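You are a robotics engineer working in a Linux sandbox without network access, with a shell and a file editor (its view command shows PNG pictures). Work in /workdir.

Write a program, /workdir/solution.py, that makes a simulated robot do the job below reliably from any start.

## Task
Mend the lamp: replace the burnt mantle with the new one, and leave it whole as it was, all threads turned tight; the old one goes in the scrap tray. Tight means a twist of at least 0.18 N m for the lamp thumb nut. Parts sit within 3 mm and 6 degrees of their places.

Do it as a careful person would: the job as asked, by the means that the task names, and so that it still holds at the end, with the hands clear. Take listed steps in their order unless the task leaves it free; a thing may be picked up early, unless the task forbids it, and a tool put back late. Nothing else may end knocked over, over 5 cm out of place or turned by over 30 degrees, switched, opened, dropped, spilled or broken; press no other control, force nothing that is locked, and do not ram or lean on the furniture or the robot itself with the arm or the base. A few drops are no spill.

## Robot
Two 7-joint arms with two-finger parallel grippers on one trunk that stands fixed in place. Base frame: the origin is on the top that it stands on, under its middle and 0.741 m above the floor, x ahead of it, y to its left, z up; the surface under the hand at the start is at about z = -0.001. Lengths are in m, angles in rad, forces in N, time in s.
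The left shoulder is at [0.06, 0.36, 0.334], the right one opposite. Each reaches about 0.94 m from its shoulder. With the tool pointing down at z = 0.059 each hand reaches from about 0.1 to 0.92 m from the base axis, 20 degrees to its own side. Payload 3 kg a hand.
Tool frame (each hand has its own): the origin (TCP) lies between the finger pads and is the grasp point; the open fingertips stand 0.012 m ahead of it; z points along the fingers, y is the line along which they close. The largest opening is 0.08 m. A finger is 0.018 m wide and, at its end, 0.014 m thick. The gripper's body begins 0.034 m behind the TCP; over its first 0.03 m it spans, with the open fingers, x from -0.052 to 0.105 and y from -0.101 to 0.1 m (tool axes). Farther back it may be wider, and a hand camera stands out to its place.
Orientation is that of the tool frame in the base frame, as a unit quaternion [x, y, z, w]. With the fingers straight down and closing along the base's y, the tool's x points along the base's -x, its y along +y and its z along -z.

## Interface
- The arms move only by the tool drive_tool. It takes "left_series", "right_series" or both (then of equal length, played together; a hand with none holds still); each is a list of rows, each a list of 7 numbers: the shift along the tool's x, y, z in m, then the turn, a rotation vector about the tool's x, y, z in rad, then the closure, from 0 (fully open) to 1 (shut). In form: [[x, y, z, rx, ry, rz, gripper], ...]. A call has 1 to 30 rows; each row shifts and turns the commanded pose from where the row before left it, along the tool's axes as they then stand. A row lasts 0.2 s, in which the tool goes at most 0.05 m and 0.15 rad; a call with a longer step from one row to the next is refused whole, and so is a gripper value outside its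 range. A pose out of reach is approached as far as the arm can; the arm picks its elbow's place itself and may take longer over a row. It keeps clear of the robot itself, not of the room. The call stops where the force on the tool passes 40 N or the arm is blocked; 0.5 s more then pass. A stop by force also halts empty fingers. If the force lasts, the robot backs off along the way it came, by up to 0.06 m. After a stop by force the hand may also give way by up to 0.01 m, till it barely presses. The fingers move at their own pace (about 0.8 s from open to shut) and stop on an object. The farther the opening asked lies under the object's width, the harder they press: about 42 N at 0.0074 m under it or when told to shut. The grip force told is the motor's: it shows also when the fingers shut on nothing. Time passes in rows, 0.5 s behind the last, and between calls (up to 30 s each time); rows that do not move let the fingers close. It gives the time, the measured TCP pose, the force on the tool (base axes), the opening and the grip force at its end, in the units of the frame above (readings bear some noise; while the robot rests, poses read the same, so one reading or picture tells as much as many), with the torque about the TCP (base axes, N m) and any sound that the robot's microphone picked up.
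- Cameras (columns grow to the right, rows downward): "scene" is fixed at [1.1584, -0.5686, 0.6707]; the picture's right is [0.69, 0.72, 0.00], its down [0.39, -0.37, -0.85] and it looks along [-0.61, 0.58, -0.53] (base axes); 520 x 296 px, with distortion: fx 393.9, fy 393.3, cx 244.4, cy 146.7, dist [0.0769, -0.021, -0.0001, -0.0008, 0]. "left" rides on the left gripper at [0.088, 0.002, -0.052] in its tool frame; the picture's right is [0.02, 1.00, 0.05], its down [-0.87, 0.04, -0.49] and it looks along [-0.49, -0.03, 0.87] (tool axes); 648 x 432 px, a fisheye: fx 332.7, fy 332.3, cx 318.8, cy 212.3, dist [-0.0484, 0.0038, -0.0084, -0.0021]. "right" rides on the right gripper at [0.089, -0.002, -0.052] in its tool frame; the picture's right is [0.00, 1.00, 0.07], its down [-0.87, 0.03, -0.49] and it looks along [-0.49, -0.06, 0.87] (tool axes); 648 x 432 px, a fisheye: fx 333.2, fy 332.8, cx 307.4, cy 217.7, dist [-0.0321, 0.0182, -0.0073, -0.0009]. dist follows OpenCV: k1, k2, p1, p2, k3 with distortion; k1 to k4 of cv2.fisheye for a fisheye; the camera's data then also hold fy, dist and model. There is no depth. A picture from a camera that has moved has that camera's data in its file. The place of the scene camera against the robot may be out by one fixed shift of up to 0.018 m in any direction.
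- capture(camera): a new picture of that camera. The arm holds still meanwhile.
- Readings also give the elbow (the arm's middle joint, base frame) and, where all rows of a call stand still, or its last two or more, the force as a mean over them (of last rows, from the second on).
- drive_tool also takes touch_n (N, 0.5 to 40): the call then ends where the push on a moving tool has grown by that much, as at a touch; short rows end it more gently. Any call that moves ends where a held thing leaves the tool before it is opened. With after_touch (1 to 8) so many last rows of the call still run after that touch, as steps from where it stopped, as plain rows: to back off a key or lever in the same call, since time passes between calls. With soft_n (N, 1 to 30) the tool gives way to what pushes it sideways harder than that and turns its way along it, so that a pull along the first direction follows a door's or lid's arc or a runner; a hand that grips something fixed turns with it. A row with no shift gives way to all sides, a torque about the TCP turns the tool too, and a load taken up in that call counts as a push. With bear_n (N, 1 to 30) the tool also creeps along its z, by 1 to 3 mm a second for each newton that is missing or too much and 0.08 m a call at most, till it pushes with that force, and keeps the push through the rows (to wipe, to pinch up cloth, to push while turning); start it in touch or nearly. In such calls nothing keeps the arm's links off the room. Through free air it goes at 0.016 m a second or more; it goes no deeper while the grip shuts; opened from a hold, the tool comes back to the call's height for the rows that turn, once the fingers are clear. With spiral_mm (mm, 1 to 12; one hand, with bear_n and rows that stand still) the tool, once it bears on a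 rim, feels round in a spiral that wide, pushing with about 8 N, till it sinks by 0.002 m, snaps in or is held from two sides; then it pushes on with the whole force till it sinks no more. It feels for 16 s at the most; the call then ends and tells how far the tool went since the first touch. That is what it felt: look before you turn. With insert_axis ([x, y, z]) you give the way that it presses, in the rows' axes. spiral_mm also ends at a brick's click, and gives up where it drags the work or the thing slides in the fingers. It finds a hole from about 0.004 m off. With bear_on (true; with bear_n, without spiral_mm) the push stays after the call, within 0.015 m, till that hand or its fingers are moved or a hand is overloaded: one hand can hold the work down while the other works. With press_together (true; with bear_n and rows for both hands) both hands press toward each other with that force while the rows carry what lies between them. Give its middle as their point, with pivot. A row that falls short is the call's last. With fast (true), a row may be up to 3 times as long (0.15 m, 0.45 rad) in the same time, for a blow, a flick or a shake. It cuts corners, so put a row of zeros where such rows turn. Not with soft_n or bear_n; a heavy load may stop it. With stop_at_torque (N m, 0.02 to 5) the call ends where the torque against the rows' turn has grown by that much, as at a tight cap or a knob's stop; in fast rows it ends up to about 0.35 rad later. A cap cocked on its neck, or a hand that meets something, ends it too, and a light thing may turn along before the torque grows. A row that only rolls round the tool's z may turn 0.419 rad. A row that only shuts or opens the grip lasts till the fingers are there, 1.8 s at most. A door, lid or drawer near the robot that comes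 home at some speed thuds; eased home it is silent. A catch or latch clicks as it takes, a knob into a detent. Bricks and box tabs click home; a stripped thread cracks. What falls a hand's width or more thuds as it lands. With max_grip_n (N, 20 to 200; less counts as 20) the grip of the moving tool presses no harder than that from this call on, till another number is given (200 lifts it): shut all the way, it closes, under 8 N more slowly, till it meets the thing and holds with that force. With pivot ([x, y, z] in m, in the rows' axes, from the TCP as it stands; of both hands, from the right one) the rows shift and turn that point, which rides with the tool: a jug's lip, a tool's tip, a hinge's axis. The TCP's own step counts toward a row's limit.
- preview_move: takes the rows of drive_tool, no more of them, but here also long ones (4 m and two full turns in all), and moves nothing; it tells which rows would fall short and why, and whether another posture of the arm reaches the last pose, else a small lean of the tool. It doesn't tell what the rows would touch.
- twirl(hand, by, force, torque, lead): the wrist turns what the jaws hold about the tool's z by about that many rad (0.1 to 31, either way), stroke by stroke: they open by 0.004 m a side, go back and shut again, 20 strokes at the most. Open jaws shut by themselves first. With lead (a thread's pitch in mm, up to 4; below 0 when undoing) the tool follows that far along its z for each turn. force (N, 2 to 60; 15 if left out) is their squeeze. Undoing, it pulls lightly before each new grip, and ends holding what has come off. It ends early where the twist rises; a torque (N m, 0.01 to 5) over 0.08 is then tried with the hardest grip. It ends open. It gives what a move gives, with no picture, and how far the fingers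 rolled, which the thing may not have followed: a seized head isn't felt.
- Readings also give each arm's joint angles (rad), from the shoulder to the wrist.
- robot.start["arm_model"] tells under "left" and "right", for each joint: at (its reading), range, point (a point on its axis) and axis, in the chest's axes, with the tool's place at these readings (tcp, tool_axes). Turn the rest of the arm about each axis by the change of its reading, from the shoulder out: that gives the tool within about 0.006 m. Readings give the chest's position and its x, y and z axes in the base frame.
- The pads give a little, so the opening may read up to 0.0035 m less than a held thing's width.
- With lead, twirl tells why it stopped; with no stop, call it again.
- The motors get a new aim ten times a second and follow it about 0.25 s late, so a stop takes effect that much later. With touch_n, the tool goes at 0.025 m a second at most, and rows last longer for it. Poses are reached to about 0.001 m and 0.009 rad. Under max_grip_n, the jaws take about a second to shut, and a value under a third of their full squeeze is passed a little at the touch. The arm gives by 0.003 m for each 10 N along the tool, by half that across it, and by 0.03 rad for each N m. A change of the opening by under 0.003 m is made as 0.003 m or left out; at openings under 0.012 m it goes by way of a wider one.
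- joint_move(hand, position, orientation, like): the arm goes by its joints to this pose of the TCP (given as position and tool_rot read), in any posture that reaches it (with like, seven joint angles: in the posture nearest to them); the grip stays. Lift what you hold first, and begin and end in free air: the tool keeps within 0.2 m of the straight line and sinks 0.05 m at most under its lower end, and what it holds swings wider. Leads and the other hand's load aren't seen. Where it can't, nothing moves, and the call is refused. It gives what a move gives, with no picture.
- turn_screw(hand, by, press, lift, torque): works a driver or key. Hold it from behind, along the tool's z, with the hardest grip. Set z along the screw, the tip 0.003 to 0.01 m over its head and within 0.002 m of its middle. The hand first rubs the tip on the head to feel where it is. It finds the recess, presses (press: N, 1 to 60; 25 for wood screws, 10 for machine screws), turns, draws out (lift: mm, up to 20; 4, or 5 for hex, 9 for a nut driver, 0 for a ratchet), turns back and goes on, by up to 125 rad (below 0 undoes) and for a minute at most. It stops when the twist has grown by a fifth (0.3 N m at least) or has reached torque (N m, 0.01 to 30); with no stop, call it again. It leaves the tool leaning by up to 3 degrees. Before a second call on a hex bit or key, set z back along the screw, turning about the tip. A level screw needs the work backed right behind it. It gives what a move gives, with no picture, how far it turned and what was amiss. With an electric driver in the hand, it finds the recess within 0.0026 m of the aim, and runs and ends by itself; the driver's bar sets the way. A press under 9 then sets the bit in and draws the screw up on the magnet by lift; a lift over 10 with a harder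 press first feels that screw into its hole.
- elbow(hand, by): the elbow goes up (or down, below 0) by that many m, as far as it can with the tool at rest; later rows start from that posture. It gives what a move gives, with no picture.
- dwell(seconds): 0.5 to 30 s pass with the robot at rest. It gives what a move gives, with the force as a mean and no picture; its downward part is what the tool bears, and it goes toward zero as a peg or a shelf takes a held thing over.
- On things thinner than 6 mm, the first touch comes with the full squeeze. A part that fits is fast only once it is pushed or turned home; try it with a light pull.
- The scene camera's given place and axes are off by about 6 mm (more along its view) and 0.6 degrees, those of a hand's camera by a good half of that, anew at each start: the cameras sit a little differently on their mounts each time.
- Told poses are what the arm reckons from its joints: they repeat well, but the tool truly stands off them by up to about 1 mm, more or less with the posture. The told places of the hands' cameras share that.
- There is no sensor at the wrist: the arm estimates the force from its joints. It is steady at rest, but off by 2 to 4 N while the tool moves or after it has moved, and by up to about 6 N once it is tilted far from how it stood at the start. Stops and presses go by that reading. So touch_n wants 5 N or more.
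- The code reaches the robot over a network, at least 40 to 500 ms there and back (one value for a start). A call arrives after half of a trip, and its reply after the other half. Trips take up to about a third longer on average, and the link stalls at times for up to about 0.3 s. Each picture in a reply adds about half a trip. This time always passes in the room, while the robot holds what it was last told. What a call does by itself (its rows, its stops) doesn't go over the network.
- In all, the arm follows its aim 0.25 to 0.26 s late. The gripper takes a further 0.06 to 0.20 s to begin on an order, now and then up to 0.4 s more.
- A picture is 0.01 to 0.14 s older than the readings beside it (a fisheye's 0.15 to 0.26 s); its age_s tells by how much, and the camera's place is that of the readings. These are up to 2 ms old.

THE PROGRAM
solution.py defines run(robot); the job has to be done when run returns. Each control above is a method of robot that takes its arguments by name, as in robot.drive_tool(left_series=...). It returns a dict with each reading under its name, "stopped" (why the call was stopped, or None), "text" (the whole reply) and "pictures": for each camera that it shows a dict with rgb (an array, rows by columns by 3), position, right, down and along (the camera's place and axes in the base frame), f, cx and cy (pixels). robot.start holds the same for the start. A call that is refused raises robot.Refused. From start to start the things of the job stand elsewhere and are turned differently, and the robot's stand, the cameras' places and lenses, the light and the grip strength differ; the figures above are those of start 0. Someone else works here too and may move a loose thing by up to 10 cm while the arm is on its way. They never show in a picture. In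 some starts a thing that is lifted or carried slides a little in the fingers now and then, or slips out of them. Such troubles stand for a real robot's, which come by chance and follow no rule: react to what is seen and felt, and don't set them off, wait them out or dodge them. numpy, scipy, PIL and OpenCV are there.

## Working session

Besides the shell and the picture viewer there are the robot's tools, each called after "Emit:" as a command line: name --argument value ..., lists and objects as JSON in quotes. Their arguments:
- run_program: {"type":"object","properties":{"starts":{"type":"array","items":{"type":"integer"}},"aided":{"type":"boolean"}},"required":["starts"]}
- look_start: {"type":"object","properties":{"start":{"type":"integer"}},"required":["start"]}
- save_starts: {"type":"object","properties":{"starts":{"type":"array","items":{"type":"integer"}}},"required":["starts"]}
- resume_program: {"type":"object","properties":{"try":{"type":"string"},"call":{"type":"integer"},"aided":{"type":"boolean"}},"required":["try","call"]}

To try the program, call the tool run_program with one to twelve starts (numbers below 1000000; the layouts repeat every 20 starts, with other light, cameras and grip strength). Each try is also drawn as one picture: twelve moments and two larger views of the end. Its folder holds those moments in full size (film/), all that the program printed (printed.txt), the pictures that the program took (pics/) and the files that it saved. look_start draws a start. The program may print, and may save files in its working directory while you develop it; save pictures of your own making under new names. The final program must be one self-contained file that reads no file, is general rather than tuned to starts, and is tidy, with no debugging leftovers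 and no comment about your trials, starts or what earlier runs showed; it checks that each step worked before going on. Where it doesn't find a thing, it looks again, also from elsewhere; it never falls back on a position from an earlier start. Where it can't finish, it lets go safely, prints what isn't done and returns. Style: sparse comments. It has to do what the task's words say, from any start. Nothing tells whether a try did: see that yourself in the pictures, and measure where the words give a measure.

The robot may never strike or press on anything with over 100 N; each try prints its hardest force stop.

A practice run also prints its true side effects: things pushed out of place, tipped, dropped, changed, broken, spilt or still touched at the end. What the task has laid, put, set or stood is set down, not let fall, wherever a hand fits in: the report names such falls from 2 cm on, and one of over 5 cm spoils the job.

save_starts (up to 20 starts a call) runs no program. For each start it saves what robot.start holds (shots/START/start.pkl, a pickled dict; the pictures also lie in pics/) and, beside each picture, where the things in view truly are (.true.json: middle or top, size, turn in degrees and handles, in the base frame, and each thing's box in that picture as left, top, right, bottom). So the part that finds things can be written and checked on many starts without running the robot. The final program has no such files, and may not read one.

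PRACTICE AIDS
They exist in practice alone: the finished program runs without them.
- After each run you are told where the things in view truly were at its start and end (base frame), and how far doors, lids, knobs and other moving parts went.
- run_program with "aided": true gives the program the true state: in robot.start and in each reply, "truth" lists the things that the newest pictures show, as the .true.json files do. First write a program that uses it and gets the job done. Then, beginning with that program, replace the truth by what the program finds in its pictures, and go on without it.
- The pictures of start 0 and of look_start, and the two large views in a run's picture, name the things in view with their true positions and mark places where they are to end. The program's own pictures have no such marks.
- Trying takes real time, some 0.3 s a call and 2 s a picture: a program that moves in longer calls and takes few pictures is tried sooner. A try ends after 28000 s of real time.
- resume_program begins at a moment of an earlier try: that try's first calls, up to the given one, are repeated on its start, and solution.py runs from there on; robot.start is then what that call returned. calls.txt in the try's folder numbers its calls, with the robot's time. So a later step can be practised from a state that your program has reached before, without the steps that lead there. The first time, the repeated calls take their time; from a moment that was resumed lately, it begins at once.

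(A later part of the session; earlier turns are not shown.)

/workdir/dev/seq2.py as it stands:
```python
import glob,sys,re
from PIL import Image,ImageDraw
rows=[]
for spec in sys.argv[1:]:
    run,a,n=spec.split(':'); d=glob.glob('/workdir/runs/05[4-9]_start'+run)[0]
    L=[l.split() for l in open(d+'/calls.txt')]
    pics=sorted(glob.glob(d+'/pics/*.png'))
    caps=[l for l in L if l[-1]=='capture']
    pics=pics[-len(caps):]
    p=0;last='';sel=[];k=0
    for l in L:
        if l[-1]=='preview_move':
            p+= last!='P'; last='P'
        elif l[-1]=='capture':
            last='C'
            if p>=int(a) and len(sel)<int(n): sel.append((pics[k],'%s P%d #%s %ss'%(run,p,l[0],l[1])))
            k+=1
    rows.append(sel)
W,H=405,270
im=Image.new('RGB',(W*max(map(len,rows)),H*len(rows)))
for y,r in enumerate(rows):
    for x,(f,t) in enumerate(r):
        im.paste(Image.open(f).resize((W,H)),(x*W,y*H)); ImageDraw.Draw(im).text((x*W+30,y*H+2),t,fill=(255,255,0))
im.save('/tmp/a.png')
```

View /tmp/a.png

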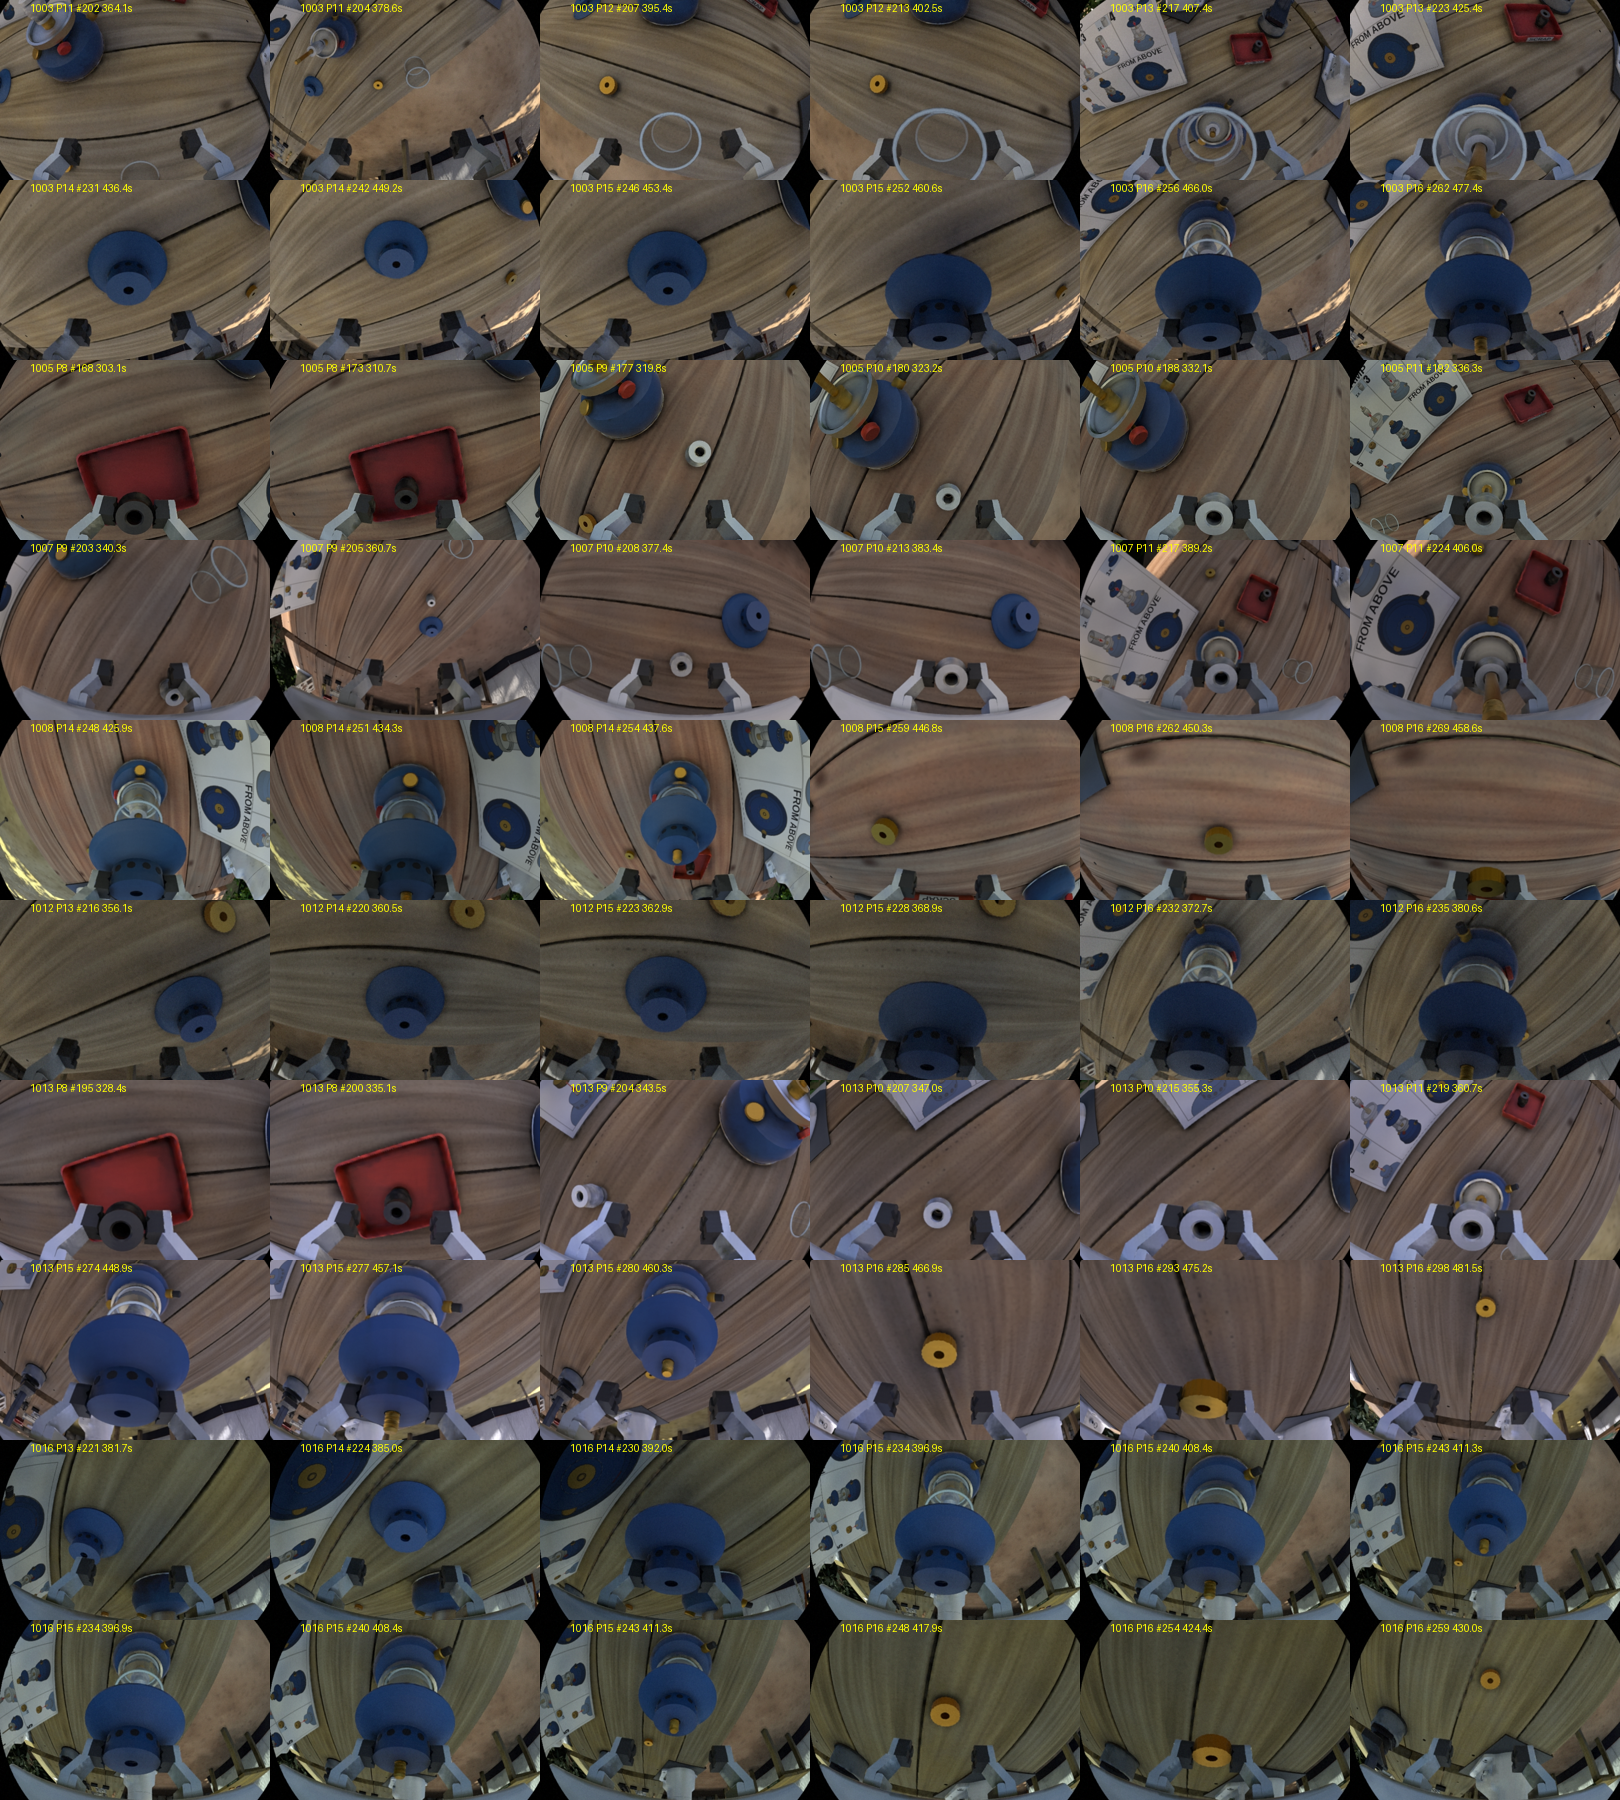

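```bash
cd /workdir && md5sum solution.py && cp solution.py dev/final_054.py && grep -h "leaflet" runs/0{48,51,53}_start?17/notes.txt | cut -c1-120; sed -n '/STEP scrapping/,/STEP fitting the globe/p' runs/051_start617/notes.txt | grep -E "choice|travel|ASTRAY|REFUSED|touch" | cut -c1-170; sed -i 's/W,H=270,180/W,H=405,270/' dev/seq2.py; python3 dev/seq2.py 1017:2:4 1017:5:4 1017:7:4 1017:9:4
```

```text
983da8694e6bfe2811f35e36c7b04d2f  solution.py
  14.4 #11    leaflet 1.35 [ 0.5174  0.0334 -0.0088 -0.066   0.4414]
  12.7 #11    leaflet 1.33 [ 0.5182  0.0396 -0.0048 -0.061   0.4474]
  13.2 #11    leaflet 1.78 [ 0.5166  0.0346 -0.0018 -0.0672  0.442 ]
 318.9 #197    choice 0 [0.0505 0.0522 0.0529]
 318.9 #197 travel [ 0.6808 -0.1639  0.2315] yaw -1.29 [0.     0.7854 0.    ] gap 0.018 2
 332.4 #206    choice 0 [13.6183 13.9474 14.8853]
 332.4 #206 travel [0.8374 0.0644 0.0817] yaw 2.30 [0.6    0.2354 0.    ] gap 0.022 2
 345.9 #211    touch -0.7 mm [ 0.5532 -0.4144] [ 2.1  0.5 -0.2] 0.0248
 348.7 #215    choice 0 [0.2099 0.2254 0.2284]
 348.7 #215 travel [ 0.4616 -0.1764  0.0796] yaw 1.82 [0.     0.7854 0.    ] gap 0.022 2
 363.2 #226    choice 0 [0.0463 0.0466 0.0486]
 363.2 #226 travel [ 0.6797 -0.1591  0.2557] yaw 2.01 [-0.     0.781  0.   ] gap 0.018 2
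 384.0 #235    touch 0.4 mm [-0.2204  0.5498] [ 1.2 -0.4  0.6] 0.0264
```

View /tmp/a.png

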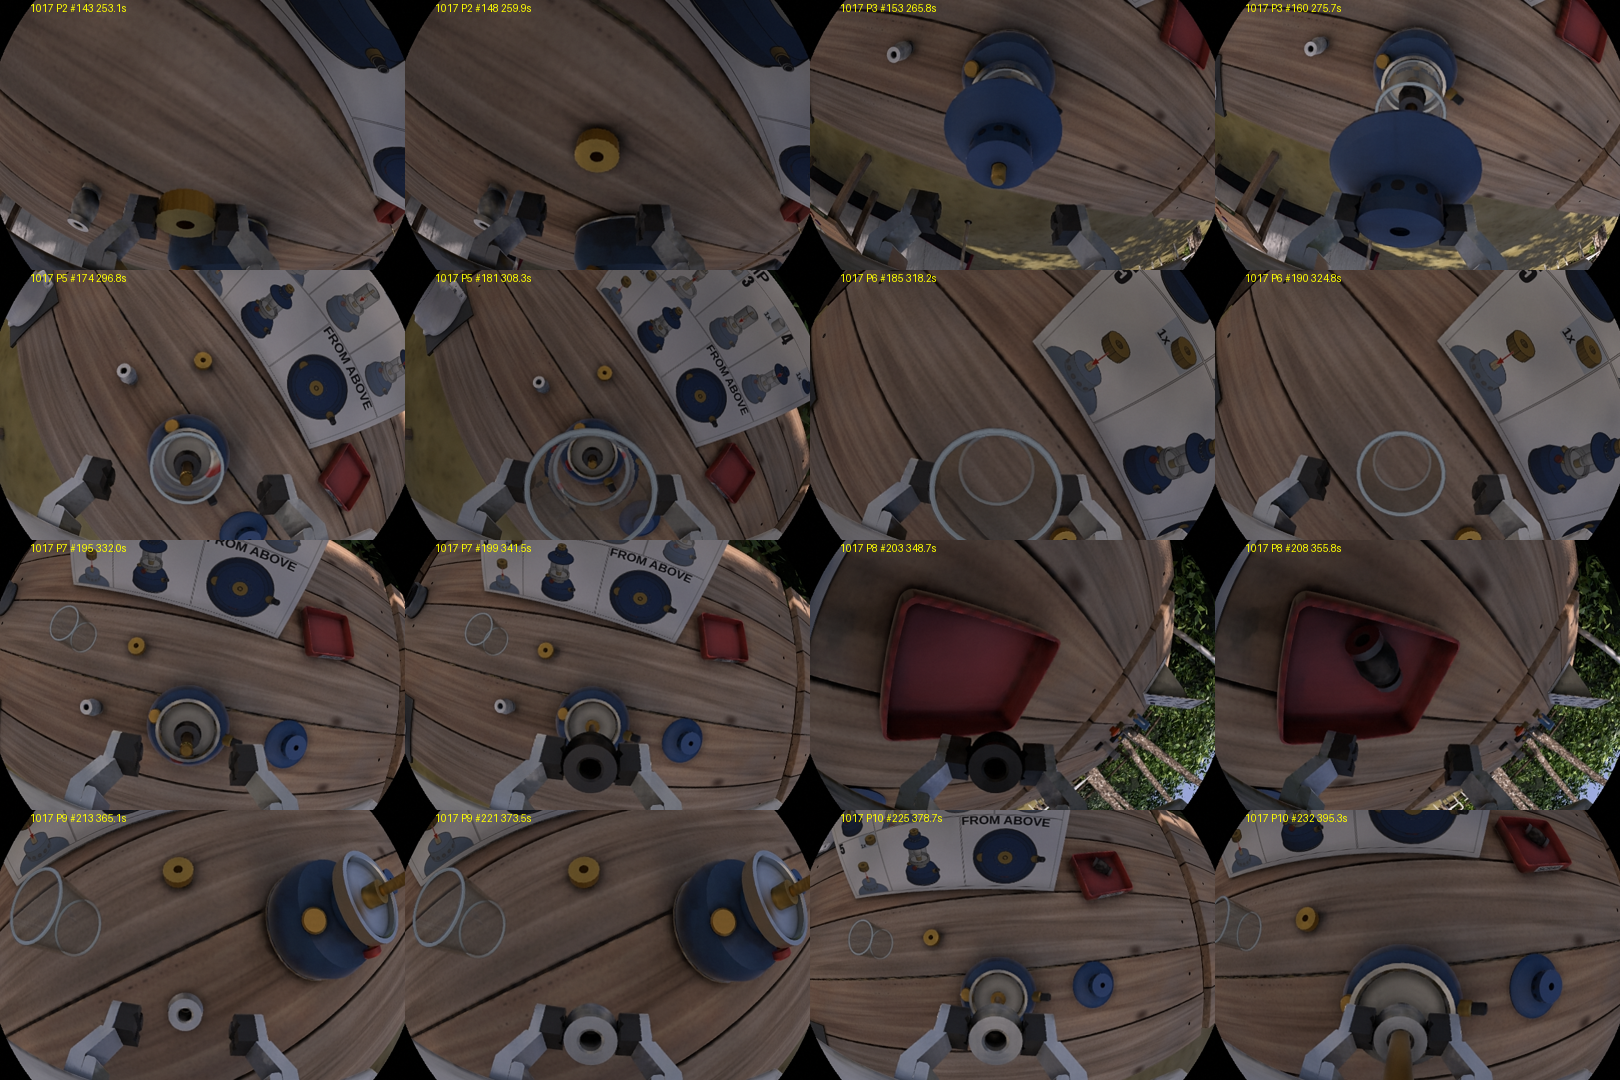

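```bash
cd /workdir && python3 dev/seq2.py 1006:10:4 1013:11:4 1009:11:4 && cmp solution.py runs/055_start1019/solution.py && cmp solution.py runs/054_start1000/solution.py && echo same && cat runs/05[45]_*/printed.txt | wc -c
```

```text
same
0
```

View /tmp/a.png

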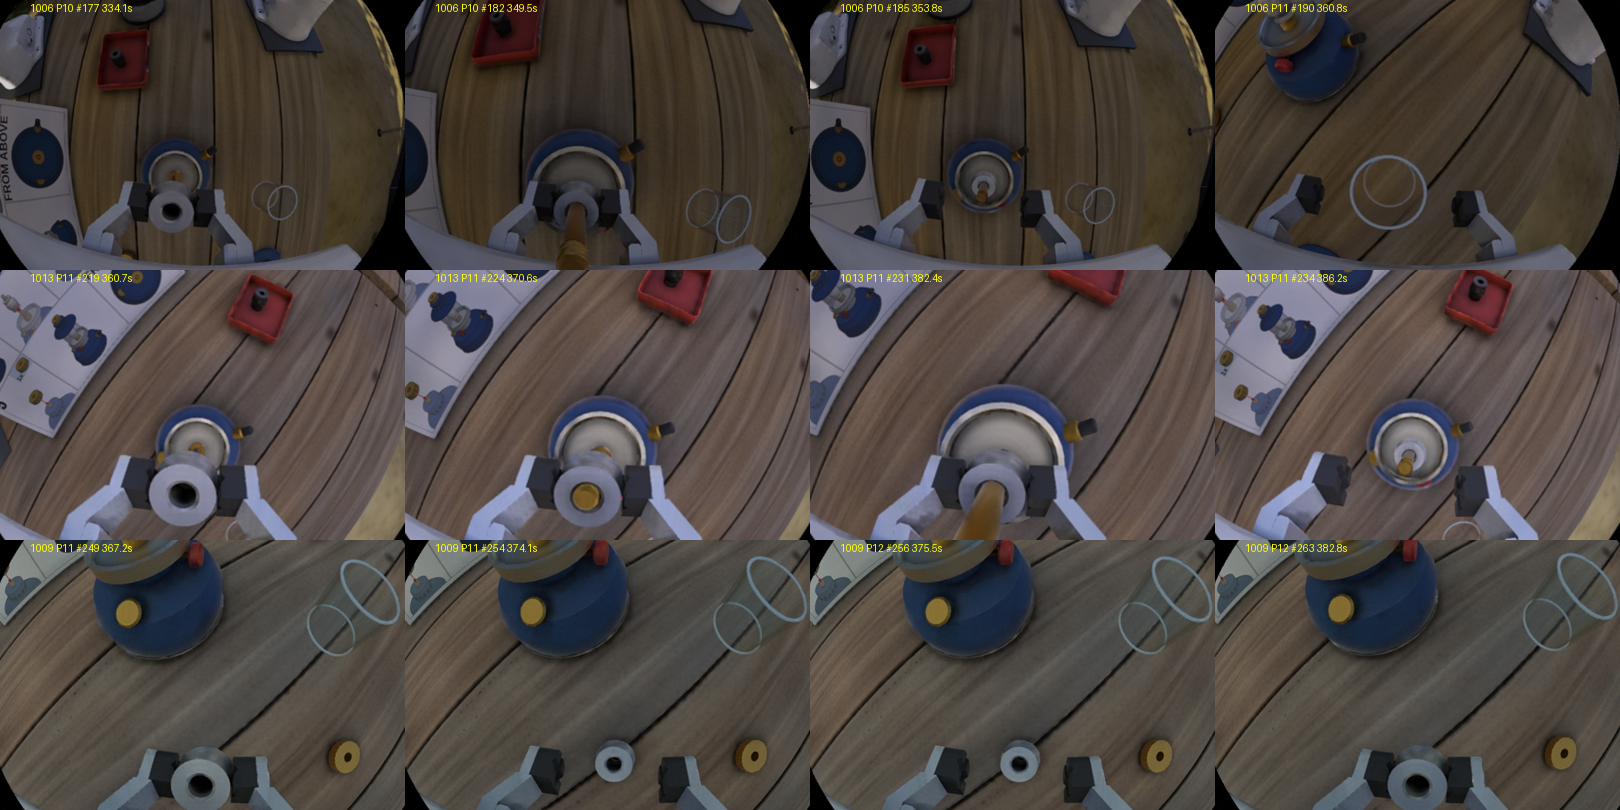

